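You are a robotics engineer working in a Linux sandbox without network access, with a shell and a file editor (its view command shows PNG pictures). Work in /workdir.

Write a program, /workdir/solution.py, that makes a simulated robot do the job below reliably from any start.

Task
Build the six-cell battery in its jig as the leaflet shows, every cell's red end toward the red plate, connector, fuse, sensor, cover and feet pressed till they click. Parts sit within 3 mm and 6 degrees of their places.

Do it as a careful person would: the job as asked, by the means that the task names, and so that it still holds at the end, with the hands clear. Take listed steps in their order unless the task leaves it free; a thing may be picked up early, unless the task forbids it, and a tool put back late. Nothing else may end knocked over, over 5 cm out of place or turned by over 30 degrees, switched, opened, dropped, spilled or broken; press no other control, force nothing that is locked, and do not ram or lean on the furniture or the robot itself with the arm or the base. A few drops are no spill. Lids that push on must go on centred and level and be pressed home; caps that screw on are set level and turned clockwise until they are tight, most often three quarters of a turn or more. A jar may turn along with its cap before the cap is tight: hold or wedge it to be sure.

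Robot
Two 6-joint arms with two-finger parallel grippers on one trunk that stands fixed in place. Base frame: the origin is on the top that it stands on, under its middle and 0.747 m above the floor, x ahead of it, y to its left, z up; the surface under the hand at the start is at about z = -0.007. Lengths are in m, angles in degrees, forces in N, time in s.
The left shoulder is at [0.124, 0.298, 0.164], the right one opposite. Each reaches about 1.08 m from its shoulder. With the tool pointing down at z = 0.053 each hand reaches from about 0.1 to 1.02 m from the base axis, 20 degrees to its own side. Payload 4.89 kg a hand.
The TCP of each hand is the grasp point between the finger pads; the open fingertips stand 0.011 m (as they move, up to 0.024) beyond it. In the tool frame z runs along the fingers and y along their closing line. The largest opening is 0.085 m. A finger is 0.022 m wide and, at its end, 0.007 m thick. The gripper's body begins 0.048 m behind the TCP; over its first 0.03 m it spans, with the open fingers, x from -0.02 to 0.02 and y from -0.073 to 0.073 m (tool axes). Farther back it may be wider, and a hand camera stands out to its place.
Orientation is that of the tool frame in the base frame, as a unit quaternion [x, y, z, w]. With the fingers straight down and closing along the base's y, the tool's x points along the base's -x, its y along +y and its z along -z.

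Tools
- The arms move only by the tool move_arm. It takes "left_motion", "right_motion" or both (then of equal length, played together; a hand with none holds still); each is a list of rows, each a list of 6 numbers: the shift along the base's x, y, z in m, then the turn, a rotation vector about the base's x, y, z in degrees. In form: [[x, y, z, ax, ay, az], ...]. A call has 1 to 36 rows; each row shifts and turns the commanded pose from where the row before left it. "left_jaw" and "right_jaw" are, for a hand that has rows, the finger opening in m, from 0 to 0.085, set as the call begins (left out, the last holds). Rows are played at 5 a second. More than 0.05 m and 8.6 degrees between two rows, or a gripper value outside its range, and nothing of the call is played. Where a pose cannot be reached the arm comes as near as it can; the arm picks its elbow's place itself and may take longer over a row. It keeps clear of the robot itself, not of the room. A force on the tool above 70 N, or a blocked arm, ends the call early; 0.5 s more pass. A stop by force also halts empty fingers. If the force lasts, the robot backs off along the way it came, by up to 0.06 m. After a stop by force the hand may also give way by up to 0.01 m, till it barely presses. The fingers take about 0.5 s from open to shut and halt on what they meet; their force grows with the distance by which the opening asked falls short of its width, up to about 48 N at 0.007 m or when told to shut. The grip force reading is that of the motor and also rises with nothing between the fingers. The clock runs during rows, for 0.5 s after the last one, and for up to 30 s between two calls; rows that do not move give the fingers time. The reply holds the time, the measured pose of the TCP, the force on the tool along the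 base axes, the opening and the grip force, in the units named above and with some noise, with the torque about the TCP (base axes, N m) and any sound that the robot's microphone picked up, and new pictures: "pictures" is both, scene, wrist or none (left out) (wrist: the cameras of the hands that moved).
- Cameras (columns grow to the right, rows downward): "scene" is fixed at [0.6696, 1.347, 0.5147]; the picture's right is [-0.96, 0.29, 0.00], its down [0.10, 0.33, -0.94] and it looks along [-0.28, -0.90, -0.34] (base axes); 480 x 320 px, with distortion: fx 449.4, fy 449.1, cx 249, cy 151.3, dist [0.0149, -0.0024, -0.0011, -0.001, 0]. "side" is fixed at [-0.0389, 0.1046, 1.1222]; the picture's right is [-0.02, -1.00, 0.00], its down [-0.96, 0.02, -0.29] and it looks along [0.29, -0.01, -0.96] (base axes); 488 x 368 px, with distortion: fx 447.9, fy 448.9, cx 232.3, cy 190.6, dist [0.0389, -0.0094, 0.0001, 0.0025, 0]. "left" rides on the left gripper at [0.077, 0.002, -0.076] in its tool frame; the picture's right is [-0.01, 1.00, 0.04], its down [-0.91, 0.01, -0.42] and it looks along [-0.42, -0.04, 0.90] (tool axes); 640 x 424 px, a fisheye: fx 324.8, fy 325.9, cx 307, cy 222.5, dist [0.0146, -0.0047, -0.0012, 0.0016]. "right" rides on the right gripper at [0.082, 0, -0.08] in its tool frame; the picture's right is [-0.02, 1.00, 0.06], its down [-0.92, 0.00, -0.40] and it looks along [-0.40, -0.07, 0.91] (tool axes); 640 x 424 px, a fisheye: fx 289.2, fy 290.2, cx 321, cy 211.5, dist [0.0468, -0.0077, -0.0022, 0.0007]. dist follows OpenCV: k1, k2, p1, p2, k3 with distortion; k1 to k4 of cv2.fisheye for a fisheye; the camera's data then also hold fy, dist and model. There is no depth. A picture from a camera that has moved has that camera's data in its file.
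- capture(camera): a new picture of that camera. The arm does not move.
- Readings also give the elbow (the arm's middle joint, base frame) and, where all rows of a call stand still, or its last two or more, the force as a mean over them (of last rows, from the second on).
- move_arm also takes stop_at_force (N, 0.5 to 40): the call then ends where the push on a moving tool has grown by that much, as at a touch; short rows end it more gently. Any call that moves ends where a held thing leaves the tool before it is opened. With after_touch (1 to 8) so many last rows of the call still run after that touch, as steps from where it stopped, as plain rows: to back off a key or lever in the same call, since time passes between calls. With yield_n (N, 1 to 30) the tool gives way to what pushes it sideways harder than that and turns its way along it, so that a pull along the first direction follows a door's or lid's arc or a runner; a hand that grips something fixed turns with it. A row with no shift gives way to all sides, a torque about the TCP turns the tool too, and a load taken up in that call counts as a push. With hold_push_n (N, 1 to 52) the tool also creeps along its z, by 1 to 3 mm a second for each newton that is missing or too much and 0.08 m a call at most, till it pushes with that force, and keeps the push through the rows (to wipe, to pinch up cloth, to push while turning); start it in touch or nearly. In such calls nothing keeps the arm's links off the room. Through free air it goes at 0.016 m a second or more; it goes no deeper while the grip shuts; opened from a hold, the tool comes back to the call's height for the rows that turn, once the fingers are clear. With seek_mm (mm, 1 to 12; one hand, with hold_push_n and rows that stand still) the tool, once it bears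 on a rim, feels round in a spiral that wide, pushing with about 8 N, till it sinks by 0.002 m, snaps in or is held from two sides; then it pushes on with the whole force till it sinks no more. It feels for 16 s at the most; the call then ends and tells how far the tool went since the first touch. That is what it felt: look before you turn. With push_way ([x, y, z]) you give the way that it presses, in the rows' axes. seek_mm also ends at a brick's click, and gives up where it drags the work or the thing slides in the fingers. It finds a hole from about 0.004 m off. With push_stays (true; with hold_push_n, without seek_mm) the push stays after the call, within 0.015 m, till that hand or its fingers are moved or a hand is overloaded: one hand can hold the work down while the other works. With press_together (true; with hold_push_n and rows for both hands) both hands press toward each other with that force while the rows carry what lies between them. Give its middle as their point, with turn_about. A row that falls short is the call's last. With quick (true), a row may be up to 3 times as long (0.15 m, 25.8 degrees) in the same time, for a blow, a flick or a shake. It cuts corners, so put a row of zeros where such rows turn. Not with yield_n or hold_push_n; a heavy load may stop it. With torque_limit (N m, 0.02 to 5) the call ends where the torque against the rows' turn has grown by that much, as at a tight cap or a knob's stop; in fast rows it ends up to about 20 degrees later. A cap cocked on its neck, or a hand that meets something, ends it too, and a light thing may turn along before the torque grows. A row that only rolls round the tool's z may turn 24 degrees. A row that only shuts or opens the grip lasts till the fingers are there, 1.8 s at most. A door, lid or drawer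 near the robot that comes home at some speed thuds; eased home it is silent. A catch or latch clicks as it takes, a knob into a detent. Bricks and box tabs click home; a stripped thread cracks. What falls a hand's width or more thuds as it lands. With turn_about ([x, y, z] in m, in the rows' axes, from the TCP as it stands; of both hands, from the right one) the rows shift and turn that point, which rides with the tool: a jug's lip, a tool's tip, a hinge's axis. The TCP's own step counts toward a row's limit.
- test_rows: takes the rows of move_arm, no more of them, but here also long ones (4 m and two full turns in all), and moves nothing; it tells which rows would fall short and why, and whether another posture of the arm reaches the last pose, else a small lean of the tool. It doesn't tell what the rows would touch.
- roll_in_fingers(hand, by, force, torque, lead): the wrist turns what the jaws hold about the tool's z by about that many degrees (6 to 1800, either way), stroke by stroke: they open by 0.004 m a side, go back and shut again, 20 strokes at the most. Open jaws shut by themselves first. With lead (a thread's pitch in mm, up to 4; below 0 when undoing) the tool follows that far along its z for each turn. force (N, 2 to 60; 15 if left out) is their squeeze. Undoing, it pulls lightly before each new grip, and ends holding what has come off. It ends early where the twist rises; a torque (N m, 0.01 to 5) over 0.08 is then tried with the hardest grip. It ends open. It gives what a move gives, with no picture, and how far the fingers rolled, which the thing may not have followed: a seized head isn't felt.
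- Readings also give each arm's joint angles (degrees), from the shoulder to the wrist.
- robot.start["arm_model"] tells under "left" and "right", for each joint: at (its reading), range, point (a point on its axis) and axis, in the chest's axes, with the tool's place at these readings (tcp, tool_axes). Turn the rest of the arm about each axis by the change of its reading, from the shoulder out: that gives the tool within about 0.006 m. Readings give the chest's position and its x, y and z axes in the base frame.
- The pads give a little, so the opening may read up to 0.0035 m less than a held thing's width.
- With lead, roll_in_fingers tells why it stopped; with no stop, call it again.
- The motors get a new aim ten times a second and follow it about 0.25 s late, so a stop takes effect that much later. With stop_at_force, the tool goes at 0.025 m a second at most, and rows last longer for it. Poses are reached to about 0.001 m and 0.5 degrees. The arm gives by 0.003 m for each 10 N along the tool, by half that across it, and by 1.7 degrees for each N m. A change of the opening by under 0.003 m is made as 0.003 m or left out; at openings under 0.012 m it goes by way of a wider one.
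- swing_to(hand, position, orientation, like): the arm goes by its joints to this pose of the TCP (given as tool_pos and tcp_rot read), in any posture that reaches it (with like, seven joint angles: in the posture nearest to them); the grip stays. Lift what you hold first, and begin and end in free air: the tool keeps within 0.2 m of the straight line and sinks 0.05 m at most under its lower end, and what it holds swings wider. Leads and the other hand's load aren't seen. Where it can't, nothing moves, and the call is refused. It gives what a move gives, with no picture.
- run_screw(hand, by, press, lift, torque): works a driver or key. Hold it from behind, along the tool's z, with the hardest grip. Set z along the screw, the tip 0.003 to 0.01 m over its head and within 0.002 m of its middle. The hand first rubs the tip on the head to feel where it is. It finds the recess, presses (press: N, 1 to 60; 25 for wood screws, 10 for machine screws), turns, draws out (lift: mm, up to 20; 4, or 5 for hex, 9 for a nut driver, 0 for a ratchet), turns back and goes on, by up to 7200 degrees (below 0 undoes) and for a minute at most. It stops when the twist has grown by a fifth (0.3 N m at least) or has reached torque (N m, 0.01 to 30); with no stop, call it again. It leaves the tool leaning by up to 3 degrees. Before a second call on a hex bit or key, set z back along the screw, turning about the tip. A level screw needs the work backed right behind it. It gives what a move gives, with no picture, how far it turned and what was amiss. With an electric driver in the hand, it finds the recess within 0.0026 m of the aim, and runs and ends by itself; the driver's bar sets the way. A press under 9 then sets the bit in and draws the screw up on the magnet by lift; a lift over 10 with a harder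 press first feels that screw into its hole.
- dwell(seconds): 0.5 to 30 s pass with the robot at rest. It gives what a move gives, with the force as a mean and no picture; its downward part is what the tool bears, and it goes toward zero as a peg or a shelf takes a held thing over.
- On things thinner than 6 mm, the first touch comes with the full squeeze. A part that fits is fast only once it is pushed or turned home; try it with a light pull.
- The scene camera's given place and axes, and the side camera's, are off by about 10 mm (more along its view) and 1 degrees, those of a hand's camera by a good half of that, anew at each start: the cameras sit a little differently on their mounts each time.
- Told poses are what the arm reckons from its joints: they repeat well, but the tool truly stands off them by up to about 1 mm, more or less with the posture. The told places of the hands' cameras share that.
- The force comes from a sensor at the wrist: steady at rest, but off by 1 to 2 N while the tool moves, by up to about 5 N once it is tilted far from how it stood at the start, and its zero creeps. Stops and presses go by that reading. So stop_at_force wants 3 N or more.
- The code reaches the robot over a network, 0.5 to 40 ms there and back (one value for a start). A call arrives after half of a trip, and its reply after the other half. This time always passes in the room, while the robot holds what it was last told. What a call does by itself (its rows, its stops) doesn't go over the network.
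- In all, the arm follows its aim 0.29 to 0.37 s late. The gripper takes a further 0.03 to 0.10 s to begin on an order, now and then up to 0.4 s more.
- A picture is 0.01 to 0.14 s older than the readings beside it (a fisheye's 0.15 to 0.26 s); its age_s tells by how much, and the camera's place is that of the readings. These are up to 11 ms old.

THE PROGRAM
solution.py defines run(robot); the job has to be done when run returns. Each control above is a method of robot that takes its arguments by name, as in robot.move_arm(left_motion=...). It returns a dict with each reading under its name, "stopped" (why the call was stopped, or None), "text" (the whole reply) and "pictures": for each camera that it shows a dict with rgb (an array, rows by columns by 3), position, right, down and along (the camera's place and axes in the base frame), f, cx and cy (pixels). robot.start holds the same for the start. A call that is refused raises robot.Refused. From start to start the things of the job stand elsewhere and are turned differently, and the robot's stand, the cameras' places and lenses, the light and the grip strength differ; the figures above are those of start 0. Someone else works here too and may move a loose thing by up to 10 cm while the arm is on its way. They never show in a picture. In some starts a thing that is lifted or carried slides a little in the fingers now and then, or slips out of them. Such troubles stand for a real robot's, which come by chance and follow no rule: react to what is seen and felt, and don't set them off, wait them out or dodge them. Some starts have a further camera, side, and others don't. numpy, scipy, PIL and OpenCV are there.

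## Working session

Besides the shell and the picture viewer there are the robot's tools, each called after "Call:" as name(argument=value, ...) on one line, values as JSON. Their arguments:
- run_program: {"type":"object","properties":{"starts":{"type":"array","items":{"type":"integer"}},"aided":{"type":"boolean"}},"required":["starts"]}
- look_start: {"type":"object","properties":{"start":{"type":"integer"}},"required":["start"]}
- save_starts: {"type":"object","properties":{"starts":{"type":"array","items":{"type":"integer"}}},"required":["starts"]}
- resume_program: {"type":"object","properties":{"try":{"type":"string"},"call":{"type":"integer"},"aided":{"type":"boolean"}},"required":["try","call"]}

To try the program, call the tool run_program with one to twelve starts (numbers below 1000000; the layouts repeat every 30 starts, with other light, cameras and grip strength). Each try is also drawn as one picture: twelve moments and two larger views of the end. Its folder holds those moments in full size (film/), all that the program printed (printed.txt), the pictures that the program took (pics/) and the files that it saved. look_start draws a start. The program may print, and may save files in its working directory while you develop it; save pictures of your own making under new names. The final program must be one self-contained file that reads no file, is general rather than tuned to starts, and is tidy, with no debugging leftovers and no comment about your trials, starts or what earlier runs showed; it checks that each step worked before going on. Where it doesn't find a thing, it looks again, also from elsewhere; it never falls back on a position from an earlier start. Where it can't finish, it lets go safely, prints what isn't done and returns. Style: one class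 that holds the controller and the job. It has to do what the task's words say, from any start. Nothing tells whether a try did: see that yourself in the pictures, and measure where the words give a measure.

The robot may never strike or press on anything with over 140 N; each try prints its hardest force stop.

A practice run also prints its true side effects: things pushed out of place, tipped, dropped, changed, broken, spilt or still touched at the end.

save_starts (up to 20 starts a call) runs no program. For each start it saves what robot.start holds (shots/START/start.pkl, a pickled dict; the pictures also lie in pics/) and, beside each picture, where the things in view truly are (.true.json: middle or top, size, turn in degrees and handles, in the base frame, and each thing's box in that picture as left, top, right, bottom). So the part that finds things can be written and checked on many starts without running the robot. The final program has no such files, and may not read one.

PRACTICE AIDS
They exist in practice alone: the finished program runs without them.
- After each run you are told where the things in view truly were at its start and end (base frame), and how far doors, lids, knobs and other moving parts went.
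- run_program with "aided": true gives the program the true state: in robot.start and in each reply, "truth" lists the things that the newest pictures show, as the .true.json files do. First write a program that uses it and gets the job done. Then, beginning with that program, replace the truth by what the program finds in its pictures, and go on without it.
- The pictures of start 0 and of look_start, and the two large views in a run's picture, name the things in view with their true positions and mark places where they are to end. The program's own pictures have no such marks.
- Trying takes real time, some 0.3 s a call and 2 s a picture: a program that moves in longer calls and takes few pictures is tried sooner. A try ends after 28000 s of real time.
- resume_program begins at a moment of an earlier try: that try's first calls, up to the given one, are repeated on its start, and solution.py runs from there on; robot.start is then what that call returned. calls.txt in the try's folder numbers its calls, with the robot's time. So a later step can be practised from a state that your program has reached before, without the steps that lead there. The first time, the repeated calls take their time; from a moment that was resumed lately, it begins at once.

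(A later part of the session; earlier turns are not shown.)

```bash
cd /workdir && cat src/a_kin.py src/b_shape.py
```

```text
"""Builds the six-cell battery in its jig with a two-armed robot.

The hand cameras are calibrated on the jig, the bench is surveyed, and every
part is located by fitting its edge model to close pictures.  Parts that can't
go straight to their seats are first moved, turned or stood up on a free spot.
Lengths are in metres and angles in degrees; part drawings are in millimetres.
"""
import contextlib
import itertools
from types import SimpleNamespace as Record

import cv2
import numpy as np
from scipy import ndimage
from scipy.optimize import linear_sum_assignment
from scipy.spatial import ConvexHull
from scipy.spatial.transform import Rotation

# ---------------------------------------------------------------- geometry

MM = 0.001
EX, EY, EZ = np.eye(3)
DOWN = np.diag([-1.0, 1.0, -1.0])
CORNERS = np.array(list(itertools.product((-1.0, 1.0), repeat=3)))


def turn(axis, degrees=1.0):
    return Rotation.from_rotvec(np.radians(degrees) * np.asarray(axis, float)).as_matrix()


def turn_between(first, second):
    """The rotation vector, in degrees, that takes one pose's axes to another's."""
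    return Rotation.from_matrix(second[:3, :3] @ first[:3, :3].T).as_rotvec(degrees=True)


def pose(place=(0, 0, 0), axes=np.eye(3)):
    """A 4 x 4 pose, or a stack of them."""
    result = np.zeros(np.broadcast_shapes(np.shape(place)[:-1], np.shape(axes)[:-2]) + (4, 4))
    result[..., :3, :3], result[..., :3, 3], result[..., 3, 3] = axes, place, 1
    return result


def inverse(frame):
    return np.linalg.inv(frame)


def shifted(frame, shift):
    return pose(frame[..., :3, 3] + shift, frame[..., :3, :3])


def nudged(frame, step):
    """The pose shifted by step[:3] mm and turned about its origin by step[3:6] degrees."""
    return pose(frame[..., :3, 3] + step[..., :3] * MM, turn(step[..., 3:6]) @ frame[..., :3, :3])


def scaled(frame, factor):
    return frame * [factor, factor, factor, 1]


def placed(frame, points):
    origin = frame[:3, 3] if frame.ndim == 2 else frame[..., None, :3, 3]
    return np.asarray(points) @ np.swapaxes(frame[..., :3, :3], -1, -2) + origin


def unit(vector):
    return vector / (np.linalg.norm(vector, axis=-1, keepdims=True) + 1e-12)


def dot(first, second):
    return (first * second).sum(-1)


def heading(vector):
    return np.degrees(np.arctan2(vector[..., 1], vector[..., 0]))


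def wrapped(degrees):
    return (degrees + 180) % 360 - 180


def segment_gap(a0, a1, b0, b1):
    """The distance between segments a and b."""
    u, v, w = a1 - a0, b1 - b0, a0 - b0
    uu, uv, vv, uw, vw = dot(u, u) + 1e-12, dot(u, v), dot(v, v) + 1e-12, dot(u, w), dot(v, w)
    s = np.clip((uv * vw - vv * uw) / (uu * vv - uv * uv + 1e-15), 0, 1)
    t = np.clip((uv * s + vw) / vv, 0, 1)
    s = np.clip((uv * t - uw) / uu, 0, 1)
    return np.linalg.norm(w + u * s[..., None] - v * t[..., None], axis=-1)


def box_gap(points, frame, half):
    """The signed distance of points from a box."""
    excess = np.abs((points - frame[:3, 3]) @ frame[:3, :3]) - half
    return np.linalg.norm(np.maximum(excess, 0), axis=-1) + np.minimum(excess.max(-1), 0)


# ---------------------------------------------------------------- the arms

SIDE = {"left": 1.0, "right": -1.0}
OTHER = {"left": "right", "right": "left"}
BASE = {hand: np.array([0.06, 0.42 * side, 0.1638]) for hand, side in SIDE.items()}
UPPER_ARM, FOREARM, WRIST_OFFSET, WRIST_LINK, TOOL_LENGTH = 0.425, 0.392, 0.134, 0.1, 0.242
JOINT_LOW = np.array([-165, -90, 14, -60, 22, -171])
JOINT_HIGH = np.array([165, 108, 161, 268, 158, 171])
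LINK_RADII = np.array([0.071, 0.063, 0.041, 0.06, 0.035, 0.041, 0.036, 0.038, 0.014, 0.007, 0.006, 0.006])
LINK_BULK = np.array([0.079, 0.065, 0.05, 0.06, 0.045, 0.048, 0.048, 0.045, 0.022, 0.03, 0.013, 0.013])
POST = np.array([[[[0, 0, -0.05], [0, 0, 0.034]], [[0.052, 0, 0.098], [-0.09, 0, 0.098]], [[0, 0, 0.094], [-0.158, 0, 0.8]]]])
POST_RADII, POST_BULK = np.array([0.031, 0.005, 0.0]), np.array([0.057, 0.031, 0.025])
SELF_MARGIN = 0.025
PARK_JOINTS = [(pan, -22, 112, 90, 90, 0) for pan in (-30, -80, 20, -130, 60)]
WIDEST = 0.085
PAD_WIDTH, PAD_THICKNESS, PAD_LENGTH = 0.022, 0.0075, 0.0375


def tip_reach(opening):
    """How far the fingertips stand beyond the TCP."""
    return np.interp(opening, (0, 0.008, 0.018, 0.026, 0.035, 0.045, 0.055, 0.063, 0.07, 0.078, 0.0853),
                     (0.0241, 0.0243, 0.0242, 0.0238, 0.023, 0.0217, 0.0198, 0.0179, 0.0159, 0.0132, 0.0104))


def arm_state(hand, tools, opening=WIDEST):
    """Joint angles and link segments of an arm, elbow up, for a stack of tool poses."""
    tools = np.asarray(tools).reshape(-1, 4, 4)
    side, base = SIDE[hand], BASE[hand]
    x, y, z, tcp = (tools[:, :3, k] for k in range(4))
    wrist3 = tcp - TOOL_LENGTH * z
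    radius = np.maximum(np.linalg.norm((wrist3 - base)[:, :2], axis=1), WRIST_OFFSET)
    pan = np.radians(heading(wrist3 - base)) + side * np.arcsin(WRIST_OFFSET / radius)
    ahead = np.stack([np.cos(pan), np.sin(pan), 0 * pan], 1)
    inward = side * np.cross(ahead, EZ)
    pitch = np.arctan2(-dot(z, ahead), -z[:, 2])
    link = ahead * np.cos(pitch)[:, None] - EZ * np.sin(pitch)[:, None]
    wrist2 = wrist3 - WRIST_LINK * link
    out, up = dot(wrist2 - base, ahead), (wrist2 - base)[:, 2]
    bend = np.arccos(np.clip((out ** 2 + up ** 2 - UPPER_ARM ** 2 - FOREARM ** 2) / (2 * UPPER_ARM * FOREARM), -1, 1))
    lift = np.arctan2(out, up) - np.arctan2(FOREARM * np.sin(bend), UPPER_ARM + FOREARM * np.cos(bend))
    swing = np.arccos(np.clip(dot(z, inward), -1, 1))
    roll = np.arctan2(side * dot(np.cross(link, x), z), -dot(link, x))
    joints = np.degrees(np.stack([-side * pan, lift, bend, lift + bend - pitch, swing, roll], 1))
    root = np.broadcast_to(base, tcp.shape)
    elbow = root + UPPER_ARM * (ahead * np.sin(lift)[:, None] + EZ * np.cos(lift)[:, None])
    spread = (opening / 2 + 0.002) * y
    knuckles = 0.057 * y
    tip = tcp + (tip_reach(opening) - 0.008) * z
    links = [(root - 0.16 * EZ, root + 0.02 * EZ),
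             (root + 0.038 * inward, root + 0.158 * inward),
             (root + 0.138 * inward, elbow + 0.138 * inward),
             (elbow + 0.027 * inward, elbow + 0.147 * inward),
             (elbow + 0.007 * inward, wrist2 - 0.127 * inward),
             (wrist2 - 0.147 * inward, wrist2 - 0.007 * inward),
             (wrist2 - 0.02 * link, wrist3),
             (wrist3 - 0.02 * z, tcp - 0.09 * z),
             (tcp - 0.057 * z - knuckles, tcp - 0.057 * z + knuckles),
             (tcp - 0.1 * z + 0.04 * x, tcp - 0.098 * z + 0.082 * x),
             (tcp - 0.03 * z + spread, tip + spread),
             (tcp - 0.03 * z - spread, tip - spread)]
    return joints, np.array(links).transpose(2, 0, 1, 3)


def tool_poses(hand, joints):
    """The tool poses for a stack of joint angles."""
    side = SIDE[hand]
    pan, lift, bend, wrist, swing, roll = np.radians(joints).T[..., None]
    ahead = EX * np.cos(pan) - side * EY * np.sin(pan)
    inward, pitch = side * np.cross(ahead, EZ), lift + bend - wrist
    link = ahead * np.cos(pitch) - EZ * np.sin(pitch)
    z = inward * np.cos(swing) - np.sin(swing) * (ahead * np.sin(pitch) + EZ * np.cos(pitch))
    x = side * np.sin(roll) * np.cross(z, link) - link * np.cos(roll)
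    place = (BASE[hand] + ahead * (UPPER_ARM * np.sin(lift) + FOREARM * np.sin(lift + bend))
             + EZ * (UPPER_ARM * np.cos(lift) + FOREARM * np.cos(lift + bend))
             + WRIST_OFFSET * inward + WRIST_LINK * link + TOOL_LENGTH * z)
    return pose(place, np.stack([x, np.cross(z, x), z], -1))


def link_gaps(links, radii, others, other_radii):
    """The gaps between each of a stack of arms' links and each of some other links."""
    gaps = segment_gap(links[:, :, None, 0], links[:, :, None, 1], others[:, None, :, 0], others[:, None, :, 1])
    return gaps - radii[:, None] - other_radii


def robot_clearance(hand, tools, other_tool, opening=WIDEST):
    """For each tool pose, the room left to the robot's own parts; negative out of reach."""
    joints, links = arm_state(hand, tools, opening)
    gaps = [link_gaps(links[:, 5:], LINK_RADII[5:], links[:, :3], LINK_RADII[:3]),
            link_gaps(links[:, 3:], LINK_RADII[3:], POST, POST_RADII)]
    if other_tool is not None:
        gaps.append(link_gaps(links[:, 2:], LINK_RADII[2:], arm_state(OTHER[hand], other_tool)[1], LINK_RADII))
    gap = np.min([each.min((1, 2)) for each in gaps], 0) - SELF_MARGIN
    return np.where(((joints > JOINT_LOW) & (joints < JOINT_HIGH)).all(1), gap, -1.0)


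def robot_balls(hand, tool, other_tool):
    """Middles and radii of balls that fill what a hand's camera may see of the post and the arms."""
    links = np.vstack([POST[0], arm_state(hand, tool)[1][0, :6], arm_state(OTHER[hand], other_tool)[1][0]])
    return np.linspace(links[:, 0], links[:, 1], 12).reshape(-1, 3), np.tile(np.r_[POST_BULK, LINK_BULK[:6], LINK_BULK], 12)


def rows_through(start, targets):
    """The rows, rounded as the robot rounds them, that lead through poses; and where they end."""
    rows = []
    for target in targets:
        count = max(np.linalg.norm((target - start)[:3, 3]) / 0.045, np.linalg.norm(turn_between(start, target)) / 8, 1)
        for left in range(int(np.ceil(count)), 0, -1):
            step = (np.r_[(target - start)[:3, 3] / MM, turn_between(start, target)] / left).round(1)
            rows.append(np.r_[step[:3] * MM, step[3:]].tolist())
            start = nudged(start, step)
    return rows, start


def arc(hand, start, goal):
    """Tool poses, about a row apart, along which the joints turn evenly and the height changes evenly."""
    ends = arm_state(hand, [start, goal])[0]
    path = tool_poses(hand, np.linspace(*ends, 40))
    twists = np.degrees(Rotation.from_matrix(path[1:, :3, :3] @ path[:-1, :3, :3].transpose(0, 2, 1)).magnitude())
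    effort = np.r_[0, np.maximum(np.linalg.norm(np.diff(path[:, :3, 3], axis=0), axis=1) / 0.043, twists / 7.8).cumsum()]
    shares = np.interp(np.linspace(0, effort[-1], int(effort[-1]) + 2), effort, np.linspace(0, 1, 40))[1:-1]
    path = tool_poses(hand, ends[0] + shares[:, None] * (ends[1] - ends[0]))
    path[:, 2, 3] = start[2, 3] + shares * (goal[2, 3] - start[2, 3])
    return np.concatenate([path, [goal]])


# ---------------------------------------------------------------- solid models

MAP_CORNER, MAP_SHAPE = np.array([-0.3, -1.0]), (2000, 1300)


def block(xs, ys, zs, bevel=0.0):
    """The corners of a box, bevelled round its bottom; a bare number spans both ways."""
    xs, ys = (np.array(span if np.ndim(span) else (-span, span), float) for span in (xs, ys))
    inset = np.array([bevel, -bevel]) / 2
    return np.array(list(itertools.product(xs, ys, (zs[0] + bevel, zs[1])))
                    + list(itertools.product(xs + inset, ys + inset, zs[:1])))


def drum(rings, along=2, sides=24):
    """The corners of a round solid, from the (place, radius) of its rings."""
    angles = np.arange(sides) * 2 * np.pi / sides
    points = [(radius * np.cos(a), radius * np.sin(a), place) for place, radius in rings for a in angles]
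    return np.roll(points, along - 2, axis=1)


def outline(xs, ys, z):
    return np.array([(xs[i], ys[k], z) for i, k in ((0, 0), (1, 0), (1, 1), (0, 1), (0, 0))])


def lattice(xs, ys, zs, step):
    """Evenly spread points over three spans; a bare number is a single place."""
    lines = [np.linspace(*span, int(abs(span[1] - span[0]) / step) + 2) if np.ndim(span) else [span] for span in (xs, ys, zs)]
    return np.array(list(itertools.product(*lines)), float)


def inside(planes, points):
    return (points @ planes[:, :3].T + planes[:, 3]).max(-1) < 0


def build_model(solids, marks=(), prints=(), scale=1.0, piece=4.0, facing=EZ, origin=(0, 0, 0)):
    """Edge pieces and coloured surface points of a union of convex (colour, corners) solids.

    Marks are lines, and prints are (colour, outline) rectangles, on faces that look the way of facing.
    """
    hulls = [ConvexHull(corners) for _, corners in solids]
    planes = [np.unique(hull.equations.round(7), axis=0) for hull in hulls]
    patch = sum(hull.area for hull in hulls) / 160
    pieces, samples = [], []
    chance = np.random.default_rng(0)

    def cut(start, end, fewest):
        count = max(int(np.linalg.norm(end - start) / piece + 0.6), fewest)
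        return [(start + (end - start) * (k + 0.5) / count, (end - start) / count) for k in range(count)]

    for index, ((colour, corners), hull) in enumerate(zip(solids, hulls)):
        others = [(solids[k][0], planes[k]) for k in range(len(solids)) if k != index]
        for face, neighbours in enumerate(hull.neighbors):
            for k, neighbour in enumerate(neighbours):
                first, second = hull.equations[[face, neighbour], :3]
                if neighbour < face or first @ second > 0.9999:
                    continue
                beside = 0.02 * unit(np.array([first - second, second - first])) + 0.002 * unit(first + second)
                for middle, span in cut(*corners[np.delete(hull.simplices[face], k)], 0):
                    buried = any(inside(other, np.vstack([middle + beside, middle + 0.02 * unit(first + second)])).all()
                                 or (name == colour and inside(other, middle + beside).any()) for name, other in others)
                    if not buried:
                        pieces.append((middle, span, first, second))
        triangles = corners[hull.simplices]
        areas = np.linalg.norm(np.cross(triangles[:, 1] - triangles[:, 0], triangles[:, 2] - triangles[:, 0]), axis=1) / 2
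        for face in np.searchsorted(areas.cumsum(), np.arange(patch / 2, 0.999 * hull.area, patch)):
            point, normal = chance.dirichlet((1.3, 1.3, 1.3)) @ triangles[face], hull.equations[face, :3]
            printed = [name for name, rim in prints if normal @ facing > 0.9 and (rim[0] < point)[:2].all() and (point < rim[2])[:2].all()]
            if not any(inside(other, point + 0.02 * normal) for _, other in others):
                samples.append(((printed + [colour])[0], point, normal))
    for line in list(marks) + [rim for _, rim in prints]:
        for start, end in zip(line, line[1:]):
            pieces += [(middle, span, facing, facing) for middle, span in cut(start, end, 1)]
    size = scale * MM
    middles, spans, firsts, seconds = map(np.array, zip(*pieces))
    colours, points, normals = map(np.array, zip(*samples))
    bodies = [(corners - origin) * size for _, corners in solids]
    bend = dot(firsts, seconds)
    return Record(middles=(middles - origin) * size, spans=spans * size, firsts=firsts, seconds=seconds,
                  smooth=(bend > 0.85) & (bend < 0.9999), colours=(solids[0][0], (prints or solids)[-1][0]),
                  tones=(colours != solids[0][0]).astype(int), points=(points - origin) * size,
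                  normals=normals, patch=patch, bodies=bodies, corners=np.vstack(bodies), half=np.vstack(bodies).max(0),
                  planes=[np.c_[each[:, :3], (each[:, 3] + each[:, :3] @ origin) * size] for each in planes])


def stamp(relief, model, frame):
    """Raises a height map, with one cell to the millimetre, to the top of a model."""
    for corners, planes in zip(model.bodies, model.planes):
        cells = (placed(frame, corners)[:, :2] - MAP_CORNER) / MM
        (x0, y0), (x1, y1) = np.clip([cells.min(0), cells.max(0) + 2], 0, MAP_SHAPE[::-1]).astype(int)
        planes = planes @ np.linalg.inv(frame)
        spots = np.stack(np.meshgrid(np.arange(x0, x1), np.arange(y0, y1)), -1) * MM + MAP_CORNER
        rise = np.where(np.abs(planes[:, 2]) < 1e-6, 1e-6, planes[:, 2])
        heights = -(spots @ planes[:, :2].T + planes[:, 3]) / rise
        top, bottom = heights[..., rise > 0].min(-1), heights[..., rise < 0].max(-1)
        relief[y0:y1, x0:x1] = np.maximum(relief[y0:y1, x0:x1], np.where(top > bottom, top, -1))


def under(chart, points):
    """The values of a map of the bench under points."""
    cells = np.clip((points[..., :2] - MAP_CORNER) / MM + 0.5, 0, np.array(MAP_SHAPE[::-1]) - 1).astype(int)
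    return chart[cells[..., 1], cells[..., 0]]


def widened(chart, reach):
    """The largest value within so many cells."""
    return cv2.dilate(chart, cv2.getStructuringElement(cv2.MORPH_ELLIPSE, (2 * reach + 1,) * 2))


def gripper_solids(opening):
    """Pads, fingers, linkage and palm in the tool frame, in millimetres."""
    gap, tip = opening / 2 / MM, tip_reach(opening) / MM
    pad = block(11, (gap, gap + PAD_THICKNESS / MM), (tip - PAD_LENGTH / MM, tip))
    finger = np.vstack([block(7, (gap + 7, gap + 11.5), (tip - 8, tip - 7)), block(8, (gap + 7, gap + 15), (tip - 39, tip - 38))])
    linkage = np.vstack([block(15, (gap + 2, gap + 22), (tip - 40, tip - 38.5)), block(20, (0, 0.4 * gap + 57), (-75, tip - 62))])
    return [("black", corners * [1, side, 1]) for side in (1, -1) for corners in (pad, finger, linkage)] + [
        ("black", block(38, 45, (-100, -66)))]


def pad_model():
    """The lines that the hand camera sees on the pads of the open fingers."""
    lines = [np.roll(outline((44.22, 49.38), (-26.61, 7.78), 11), 1, axis=1),
             np.array([(8, 42.82, 11.01), (-11.03, 42.82, 11.01), (-11.03, 42.82, -20)])]
    return build_model(gripper_solids(WIDEST)[-1:], [line * [1, side, 1] for line in lines for side in (1, -1)], facing=EX)


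def overlap(first, second):
    """Whether two parts would take up much the same room."""
    return any(np.mean(box_gap(placed(a.frame, a.kind.model.points), b.frame, b.kind.model.half) < 2 * MM) > 0.4
               for a, b in ((first, second), (second, first)))


def gripper_points(*openings):
    """Points, in the tool frame, on whatever of the gripper may meet the bench first."""
    points = [lattice((-38, 38), (-45, 45), -66, 20)]
    for opening in openings:
        gap, tip = opening / 2 / MM, tip_reach(opening) / MM
        finger = np.vstack([lattice((-11, 11), (gap, gap + 7.5), tip, 4.5), lattice((-11, 11), (gap + 1, gap + 11), tip - 7, 8),
                            lattice((-11, 11), (gap + 1, gap + 12), tip - 18, 12), lattice((-15, 15), (gap + 2, gap + 22), tip - 38, 16),
                            lattice((-20, 20), 0.4 * gap + 57, tip - 62, 21)])
        points += [finger, finger * [1, -1, 1]]
    return np.vstack(points) * MM


def grasp_set(grips):
    """Tool poses in a part's frame, with their widths and merits; a group shares one orientation."""
    found = []
    leans = [0, 180] + [side * lean for side in (1, -1) for lean in (15, 30, 37, 45, 60, 75, 90, 105, 120, 135, 150)]
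    for group, ((way, width, length, span, liking), flip, lean) in enumerate(itertools.product(grips, (0, 180), leans)):
        across = turn(EZ, way - 90)
        axes = across @ turn(EY, lean) @ turn(EZ, flip) @ DOWN
        face = lattice((-length, length), 0, span, 0.7 * MM) @ across.T
        sideways, _, depth = (face @ axes).T
        wanted = min(min(2 * length, PAD_WIDTH) * np.ptp(span) * 0.75, 130 * MM * MM)
        for offset in MM * np.array([0, -2, 2, -4, 4, -6, 6, -8, 8, -10, 10, -13, 13, -20, 20, -30, 30, -45, 45]):
            strip = np.abs(sideways - offset) < PAD_WIDTH / 2 - MM
            for bite in MM * np.r_[3:10, 10.5:17:1.5] if strip.any() and abs(offset) < 1.5 * np.abs(sideways).max() else ():
                tip = depth[strip].min() + bite
                touched = strip & (depth < tip)
                share = touched.mean() * 2 * length * np.ptp(span) / wanted
                if share > 0.22:
                    merit = (liking + min(share, 1) ** 0.5 - 20 * abs(sideways[touched].mean() - offset)
                             - 12 * np.linalg.norm(face[touched, :2].mean(0)))
                    found.append((pose(axes @ (offset, 0, tip - tip_reach(width)), axes), width, merit, group))
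    return Record(**dict(zip(("frames", "widths", "merits", "groups"), map(np.array, zip(*found)))))


def headroom(relief, tools, points):
    """For each tool pose, how far the lowest of its points stays above a height map."""
    points = placed(tools, points)
    return (points[..., 2] - under(relief, points)).min(-1)
```

```bash
cd /workdir && cat src/c_parts.py src/e_robot.py
```

```text
# ---------------------------------------------------------------- the kit, at its nominal size

JIG_HALF, TRAY_HALF = np.array([139.62, 54.59]), np.array([139.7, 129.7])
JIG_HEIGHT, TRAY_HEIGHT = 0.010, 0.006
JIG_LABEL = (-75.36, 75.36), (-51.54, -38.2)
BAYS, ROWS, CHANNEL = (-71.3, 0, 71.3), (-16.3, 5.3), 21.6
STEPS = (("shell",), ("minus plate", "link plate", "plus plate"), ("board", "connector", "fuse", "sensor"),
         ("cell",), ("cover",), ("foot",))

# hue, its latitude, and the ranges of saturation and of brightness on a face that looks up
COLOURS = {"blue": (205, 14, 0.35, 1, 0.35, 3), "red": (0, 12, 0.4, 1, 0.35, 3), "orange": (26, 9, 0.35, 1, 0.5, 3),
           "yellow": (54, 12, 0.45, 1, 0.45, 3), "cream": (55, 22, 0.13, 0.34, 0.65, 3), "green": (128, 28, 0.14, 1, 0.2, 0.85),
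           "white": (0, 180, 0, 0.15, 0.68, 3), "paper": (0, 180, 0, 0.15, 0.72, 3), "grey": (0, 180, 0, 0.11, 0.4, 0.9),
           "metal": (0, 180, 0, 0.25, 0.25, 1.15), "slate": (0, 180, 0, 0.15, 0.1, 0.62), "black": (0, 180, 0, 0.25, 0, 0.48)}
SIDE_LIGHT = 0.55


def jig_model(scale=1.0):
    """The jig, from the middle of its top face; x runs to the plus end, y to the back."""
    solids = [("orange", block(*JIG_HALF, (-9, 0)))]
    for mirror in CORNERS[1::2]:
        solids += [("black", block((113.28, 119.26), (13.58, 35.54), (0, 3.8)) * mirror),
                   ("black", block((97.3, 113.28), (29.56, 35.54), (0, 3.8)) * mirror)]
    return build_model(solids, [outline(*JIG_LABEL, 0.1)], scale=scale, piece=7)


def tray_model(hand):
    """The tray on that hand's side with its empty nests, from the middle of its top face."""
    if hand == "left":
        nests = [block(6.5, 3.5, (0, 3)) + (x, y, 0) for x in (-90, -30, 30, 90) for y in (-67.5, -108)]
    else:
        nests = [block(2.9, 3, (0, 5)) + (41.8 * k + x, y, 0) for k in np.arange(-2.5, 3) for x in (-9, 9) for y in (41, 91)]
        nests += [block(6, 6, (0, 8)) + (x, -20, 0) for x in (40, 95)]
        nests += [block(3.3, 7.3, (0, 3)) + (x, -20, 0) for x in (-100.2, -20)]
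        nests += [block(3.3, 7.3, (0, 3)) + (x, -85, 0) for x in (-99.2, -71, -23.1, -7, 38.9, 51.1)]
    return build_model([("white", block(*TRAY_HALF, (-6, 0)))] + [("grey", nest) for nest in nests], piece=7)


def leaflet_model():
    """The leaflet on its stand, from the middle of its front edge on the table."""
    sheet = block(204, (0, 290), (-2, 0)) @ turn(EX, 60.7).T + (0, 0, 2)
    return build_model([("white", sheet), ("grey", block(204, (2, 186), (0, 3)))], piece=12)


def shell_solids():
    walls = [block(112.4, 28.95, (0, 2)), block(110, (15.13, 17.18), (1, 10.9))]
    for side in (1, -1):
        post = np.vstack([block((109.45, 112.4), (17.9, 26), (0, 16)), block((110.5, 112.4), (19.5, 24.5), (16, 19))])
        walls += [block(112.4, (26.04, 28.95), (0, 10.9)) * [1, side, 1], post * [side, 1, 1],
                  block((109.45, 112.4), 28.95, (0, 10.9)) * [side, 1, 1]]
    walls += [block((bay - 32.9, bay + 32.9), (-6.62, -4.41), (1, 9.6)) for bay in BAYS]
    walls += [block(xs, (16, 27), (1, 9.85))
              for xs in ((-87.6, -84.3), (-3.15, 3.45), (32.6, 39.6), (56.45, 63.65), (76.4, 79.9))]
    return [("slate", wall) for wall in walls]


def part_kinds(scale):
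    """What is known of each kind of part, in a frame at its middle with z up as it is fitted.

    rests: attitudes in which it lies; twins: turns that leave it the same; flips: turns that leave
    its outline the same; sign: the lettered patch, with its normal, that tells those apart;
    grips: (heading of the closing line, width, half length and height span of the gripped face, liking);
    seats: (x, y, height of its bottom, heading) in the shell.
    """
    level, half_turn = np.eye(3), turn(EZ, 180)
    lying, on_end = turn(EX, 90), turn(EY, 90)
    kinds = {}

    def add(name, solids, grips, seats, rests=(level,), twins=(level,), flips=(level,), sign=None, clicks=False, **drawing):
        rise = max(corners[:, 2].max() for _, corners in solids) / 2
        size = scale * MM
        kinds[name] = Record(
            name=name, colour=solids[0][0], model=build_model(solids, scale=scale, origin=rise * EZ, **drawing),
            rests=rests, twins=twins, flips=flips, sign=sign and ((sign[0] - rise * EZ) * size, sign[1]), clicks=clicks,
            grasps=grasp_set([(way, width * size, length * size, (np.array(span) - rise) * size, liking)
                              for way, width, length, span, liking in grips]),
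            seats=[pose(np.array([x, y, z + rise - 9.5]) * size, turn(EZ, way)) for x, y, z, way in seats])

    add("shell", shell_solids(), [(90, 58, 60, (0, 11), 0)], [(0, 0, 0, 0)], flips=(level, half_turn), piece=6)
    for name, colour, places in (("minus", "black", (-106.9,)), ("link", "white", (-35.65, 35.65)), ("plus", "red", (106.9,))):
        add(name + " plate", [(colour, block(20.05, 2.5, (0, 17), 2)), ("metal", block(17.2, 2.55, (4.5, 14.8)))],
            [(90, 5, 20, (2, 17), 0), (0, 40.1, 2.5, (2, 17), -0.3)], [(x, -5.5, 2, 90) for x in places],
            rests=(level, lying), twins=(level, half_turn), flips=(level, turn(EY, 180)), piece=3)
    add("board", [("grey", block(40.1, 3.95, (0, 4), 1.6)), ("grey", block(39.1, 0.8, (17.9, 18))),
                  ("green", block(39.1, 0.8, (3.5, 17.95)))],
        [(90, 1.6, 39, (5, 18), 0)], [(-43.7, CHANNEL, 2, 0)],
        rests=(level, turn(EX, 100)), twins=(level, half_turn))
    for name, colour, half, height, x, flips, sign in (
            ("connector", "cream", 14.05, 21, 18, (0, 180), (lattice((-9, 9), (-1.2, 1.2), 21, 0.6), EZ)),
            ("fuse", "orange", 8, 17.5, 48, (0, 90, 180, 270), (lattice((-4, 4), 3.95, (12.5, 15), 0.6), EY)),
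            ("sensor", "yellow", 6, 17.5, 70, (0, 180), (lattice((-3.5, 3.5), 3.95, (12.5, 15), 0.6), EY))):
        add(name, [(colour, block(half, 3.95, (0, height), 1.6))],
            [(90, 7.9, half, (1.6, height), 0), (0, 2 * half, 3.95, (1.6, height), -0.3)], [(x, CHANNEL, 2, 0)],
            rests=(level, lying, on_end), twins=(level, half_turn), flips=[turn(EY, flip) for flip in flips],
            sign=sign, clicks=True, piece=2.5)
    add("cell", [("blue", drum([(-32, 9.13), (18.3, 9.13)], 0) + 9.13 * EZ), ("red", drum([(18.3, 9.13), (32, 9.13)], 0) + 9.13 * EZ)],
        [(0, 65, 6, (7, 17), 0), (90, 18.2, 32, (6, 8.2), -0.3)], [(x, y, 2, 0) for y in ROWS[::-1] for x in BAYS],
        twins=[turn(EX, roll) for roll in range(-45, 46, 15)], piece=4.5)
    hole = np.roll(drum([(12.3, 3.2), (12.3, 3.2)], sides=8), 1, axis=0)[:9]
    add("cover", [("slate", block(112.35, 28.9, (0, 12.25)))], [(90, 58, 60, (0, 12.25), 0)], [(0, 0, 11, 0)],
        flips=(level, half_turn), clicks=True, piece=6, prints=[("paper", outline((-60.18, 60.18), (-24.22, 12.07), 12.3))],
        marks=[outline((3, 33), (17.3, 25.9), 12.3)] + [hole + (x, CHANNEL, 0) for x in (-93, 93)])
    add("foot", [("grey", drum([(7.3, 7), (15.3, 6.9)], sides=16)), ("slate", drum([(0, 2.2), (2, 3), (7.3, 3)], sides=12))],
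        [(way, 14, 4, (7.3, 15), 0) for way in range(0, 180, 45)], [(x, CHANNEL, 15.95, 0) for x in (-93, 93)],
        rests=(level, turn(EY, 90), turn(EY, 57)), twins=[turn(EZ, way) for way in range(0, 360, 45)], clicks=True, piece=3)
    return kinds


# ---------------------------------------------------------------- the controller and the job

SURVEY = ((-84, 0.3), (-62, 0.36), (-36, 0.36), (-10, 0.36), (16, 0.36), (42, 0.36), (68, 0.36))
SLIDING = (3, 3, 0.01, 0.01, 0.01, 4)
TRAVEL_HEIGHT = 0.042
TOUCH_FORCE = 4.5
SQUEEZE, RELEASE = 0.008, 0.004


class BatteryBuilder:
    """Drives both arms and builds the battery; a step that fails raises RuntimeError and is tried anew."""

    def __init__(self, robot):
        self.robot, self.reply = robot, robot.start
        self.chance = np.random.default_rng(0)
        self.mount = {hand: pose() for hand in SIDE}
        self.offset = {hand: np.zeros(3) for hand in SIDE}
        self.aim = {hand: self.tool(hand) for hand in SIDE}
        self.parks = {hand: tool_poses(hand, np.array(PARK_JOINTS)) for hand in SIDE}
        self.balance, self.rays, self.lens = {}, {}, {}
        self.level, self.scale, self.boxes, self.parts = 0.0, 1.0, [], []
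        self.hand, self.load = "right", None

    # ------------------------------------------------------------ moving

    def tool(self, hand):
        return pose(self.reply[hand + "_tool_pos"] + self.offset[hand], Rotation.from_quat(self.reply[hand + "_tcp_rot"]).as_matrix())

    def opening(self, hand):
        return self.reply[hand + "_opening"]

    def move(self, hand, targets=(), jaw=None, rest=0, pictures="none", **options):
        """Moves a hand straight through poses; tells whether a touch that was asked for ended the move."""
        rows, end = rows_through(self.aim[hand], targets)
        rows += [[0.0] * 6] * rest
        if jaw is not None:
            options[hand + "_jaw"] = float(np.clip(jaw, 0, WIDEST))
        for first in range(-36 * ((len(rows) + 35) // 36), 0, 36):
            motion = {hand + "_motion": rows[first:first + 36 or None]}
            if hand + " hand would fall short" in self.robot.test_rows(**motion):
                self.aim[hand] = self.tool(hand)
                raise RuntimeError(f"the {hand} arm can't go that way")
            self.reply = self.robot.move_arm(**motion, **options, pictures=pictures if first == -36 else "none")
            if self.reply["stopped"] or "out of reach" in self.reply["text"]:
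                self.aim[hand] = self.tool(hand)
                if self.reply["stopped"] and "stop_at_force" in options:
                    return True
                raise RuntimeError(f"the {hand} arm stopped short: {self.reply['stopped']}")
        self.aim[hand] = end
        return False

    def room(self, hand, tools, other, opening=WIDEST, load=None, low=False):
        """For each tool pose, the room left to the robot, the bench and what stands on it; low poses may near the bench."""
        links, bulk = arm_state(hand, tools, opening)[1][:, 3:], LINK_BULK[3:]
        gaps = [robot_clearance(hand, tools, other, opening) - 0.004]
        if load:
            half = load.part.kind.model.half
            cargo = placed(np.reshape(tools, (-1, 4, 4)) @ load.held, CORNERS * half).reshape(-1, 2, 4, 3).swapaxes(1, 2)
            links, bulk = np.hstack([links, cargo]), np.r_[bulk, [0] * 4]
            bodies = np.hstack([POST, arm_state(hand, self.aim[hand])[1][:, :1], arm_state(OTHER[hand], other)[1]])
            gaps.append(link_gaps(cargo, bulk[-4:], bodies, np.r_[POST_BULK, LINK_BULK[0], LINK_BULK]).min((1, 2)))
        points = np.linspace(links[:, :, 0], links[:, :, 1], 4)
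        gaps += [(box_gap(points, *box) - bulk).min((0, 2)) for box in self.boxes]
        heights = points[..., 2] - bulk - self.level
        gaps.append(heights[..., :4].min((0, 2)) - 0.03 if low else heights.min((0, 2)) - TRAVEL_HEIGHT)
        return np.min(gaps, 0)

    def best_room(self, hand, tools, **details):
        """The room at each tool pose once the other arm has made way."""
        room = np.full(len(tools), -1.0)
        for park in self.parks[OTHER[hand]]:
            tight = room < 0.01
            if tight.any():
                room[tight] = np.maximum(room[tight], self.room(hand, tools[tight], park, **details))
        return room

    def route(self, hand, goal, other, tries, **details):
        """A free path for one arm while the other stands at a pose, or None."""
        start = self.aim[hand]
        least = min(0, self.room(hand, start, other, **details)[0] - MM)
        top = max(start[2, 3], goal[2, 3])
        for attempt in range(tries):
            if attempt < 5:
                stops = [shifted(end, (top - end[2, 3] + 0.012 * (attempt - 1) ** 2) * EZ) for end in (start, goal) if attempt]
            else:
                ends = arm_state(hand, [start, goal])[0]
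                easy = np.array([0, 5, 112, 117, 90, 0]) + ends * [1, 0, 0, 0, 0, 1] + self.chance.normal(0, min(attempt / 2, 20), (2, 6))
                stops = list(tool_poses(hand, ends + self.chance.uniform(0, 1, (2, 6)) * (easy - ends)))
            stops = [start] + stops + [goal]
            if (self.room(hand, stops, other, **details) >= least).all():
                path = np.concatenate([arc(hand, a, b) for a, b in zip(stops, stops[1:]) if b is goal or not np.allclose(a, b)])
                if (self.room(hand, path, other, **details) >= least).all():
                    return path
        return None

    def go(self, hand, goal, jaw=None, **options):
        """Takes a hand through free air to a pose, after parking the other arm out of its way."""
        other = OTHER[hand]
        details = {"opening": self.opening(hand) if jaw is None else jaw, "load": self.load}
        parks = list(self.parks[other])
        parks.insert(0 if hand == self.hand else len(parks), self.aim[other])
        for tries, park in itertools.product((5, 100), parks):
            if self.room(hand, goal, park, **details)[0] < -0.002:
                continue
            path = self.route(hand, goal, park, tries, **details)
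            away = [] if path is None or park is self.aim[other] else self.route(other, park, self.aim[hand], 100)
            if path is not None and away is not None:
                self.move(other, away)
                self.hand = hand
                self.move(hand, path, jaw, **options)
                return
        raise RuntimeError(f"there is no free way for the {hand} arm")

    def lower(self, goal, before=0.004, beyond=0.0):
        """Feels down to a pose, slowly at the end; returns how far above it the hand touched, or None."""
        heights = np.r_[np.arange(min(before, (self.aim[self.hand] - goal)[2, 3]), -beyond, -1.2 * MM), -beyond]
        if self.move(self.hand, shifted(goal, heights[:, None] * EZ), stop_at_force=TOUCH_FORCE, rest=2):
            return (self.tool(self.hand) - goal)[2, 3]
        return None

    def rise(self, height, **options):
        self.move(self.hand, [shifted(self.aim[self.hand], height * EZ)], **options)

    def hovering(self, tools, hanging=0.0):
        """The poses raised till fingers, and what hangs that far below them, can travel."""
        lowest = tools[..., 2, 3] + 0.024 * tools[..., 2, 2] - 0.011 * np.abs(tools[..., 2, 0]) - 0.045 * np.abs(tools[..., 2, 1])
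        return shifted(tools, np.maximum(self.level + TRAVEL_HEIGHT + 0.01 + hanging - lowest, 0.025)[..., None] * EZ)

    # ------------------------------------------------------------ looking

    def picture(self, goal=None, hand=None, jaw=None):
        """A view from a hand, at a pose that it first goes to or where it stands."""
        hand = hand or self.hand
        if goal is None:
            self.move(hand, rest=2, pictures="wrist")
        else:
            self.go(hand, goal, jaw, rest=2, pictures="wrist")
        shot = self.reply["pictures"][hand]
        axes = Rotation.from_matrix(np.stack([shot["right"], shot["down"], shot["along"]], 1)).as_matrix()
        told = pose(shot["position"] + self.offset[hand], axes)
        view = Record(hand=hand, told=told, image=np.float32(shot["rgb"]), focal=np.array([shot["f"], shot["fy"]]),
                      centre=np.array([shot["cx"], shot["cy"]]), distortion=shot["dist"], opening=self.opening(hand),
                      tool=told @ inverse(self.lens[hand]) if hand in self.lens else self.tool(hand), other=self.tool(OTHER[hand]))
        return frame_view(view, self.mount[hand])

    def look(self, spot, side=None, slant=28, distance=0.17, hands=tuple(SIDE)):
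        """A view of a spot, from about that slant and distance and, where it can be, from that side."""
        options = []
        for hand, farther in itertools.product(hands, (0, 0.04, 0.1)):
            axes = np.array([turn(EZ, way) @ turn(EY, lean) @ turn(EX, roll) @ DOWN
                             for way in range(0, 360, 20) for lean in (-20, -8, 0, 12, 24) for roll in (-18, 0, 18)])
            tools = pose(spot - axes @ placed(self.lens[hand], (distance + farther) * unit(np.array([0, -0.12, 1]))), axes)
            eyes = (tools @ self.lens[hand])[:, :3, 3]
            rays, (joints, links) = unit(eyes - spot), arm_state(hand, tools)
            screens = np.hstack([links[:, :3], np.broadcast_to(POST, links[:, :3].shape)])
            gap = (segment_gap(eyes[:, None], spot + 0.02 * rays[:, None], screens[:, :, 0], screens[:, :, 1]) - np.r_[LINK_BULK[:3], POST_BULK]).min(1)
            cost = (np.abs(joints - arm_state(hand, self.aim[hand])[0]).max(1) / 150 + 1.2 * (hand != self.hand) + 25 * farther
                    + np.abs(np.degrees(np.arccos(rays[:, 2])) - slant) / 12 + np.abs(tools[:, 2, 1]) + 200 * np.maximum(0.02 - gap, 0))
            if side is not None:
                cost += np.abs(wrapped(heading(rays) - side)) / 25
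            free = self.best_room(hand, tools) > 0.006
            options += zip(cost[free], itertools.repeat(hand), tools[free])
        for _, hand, goal in sorted(options, key=lambda option: option[0])[:40:8]:
            with contextlib.suppress(RuntimeError):
                return self.picture(goal, hand, WIDEST)
        raise RuntimeError("no hand can look there")

    def survey(self, shift=0):
        """Views of the whole bench, from a sweep of each arm."""
        views = []
        first = min(SIDE, key=lambda hand: SIDE[hand] * self.aim[hand][1, 3])
        for hand, stops in ((first, SURVEY), (OTHER[first], SURVEY[::-1])):
            for pan, reach in stops:
                way = SIDE[hand] * (pan + shift)
                place = BASE[hand] * [1, 1, 0] + turn(EZ, way) @ EX * reach + 0.26 * EZ
                with contextlib.suppress(RuntimeError):
                    views.append(self.picture(pose(place, turn(EZ, way + SIDE[hand] * 90) @ turn(EY, 15) @ DOWN), hand, WIDEST))
        return views
```

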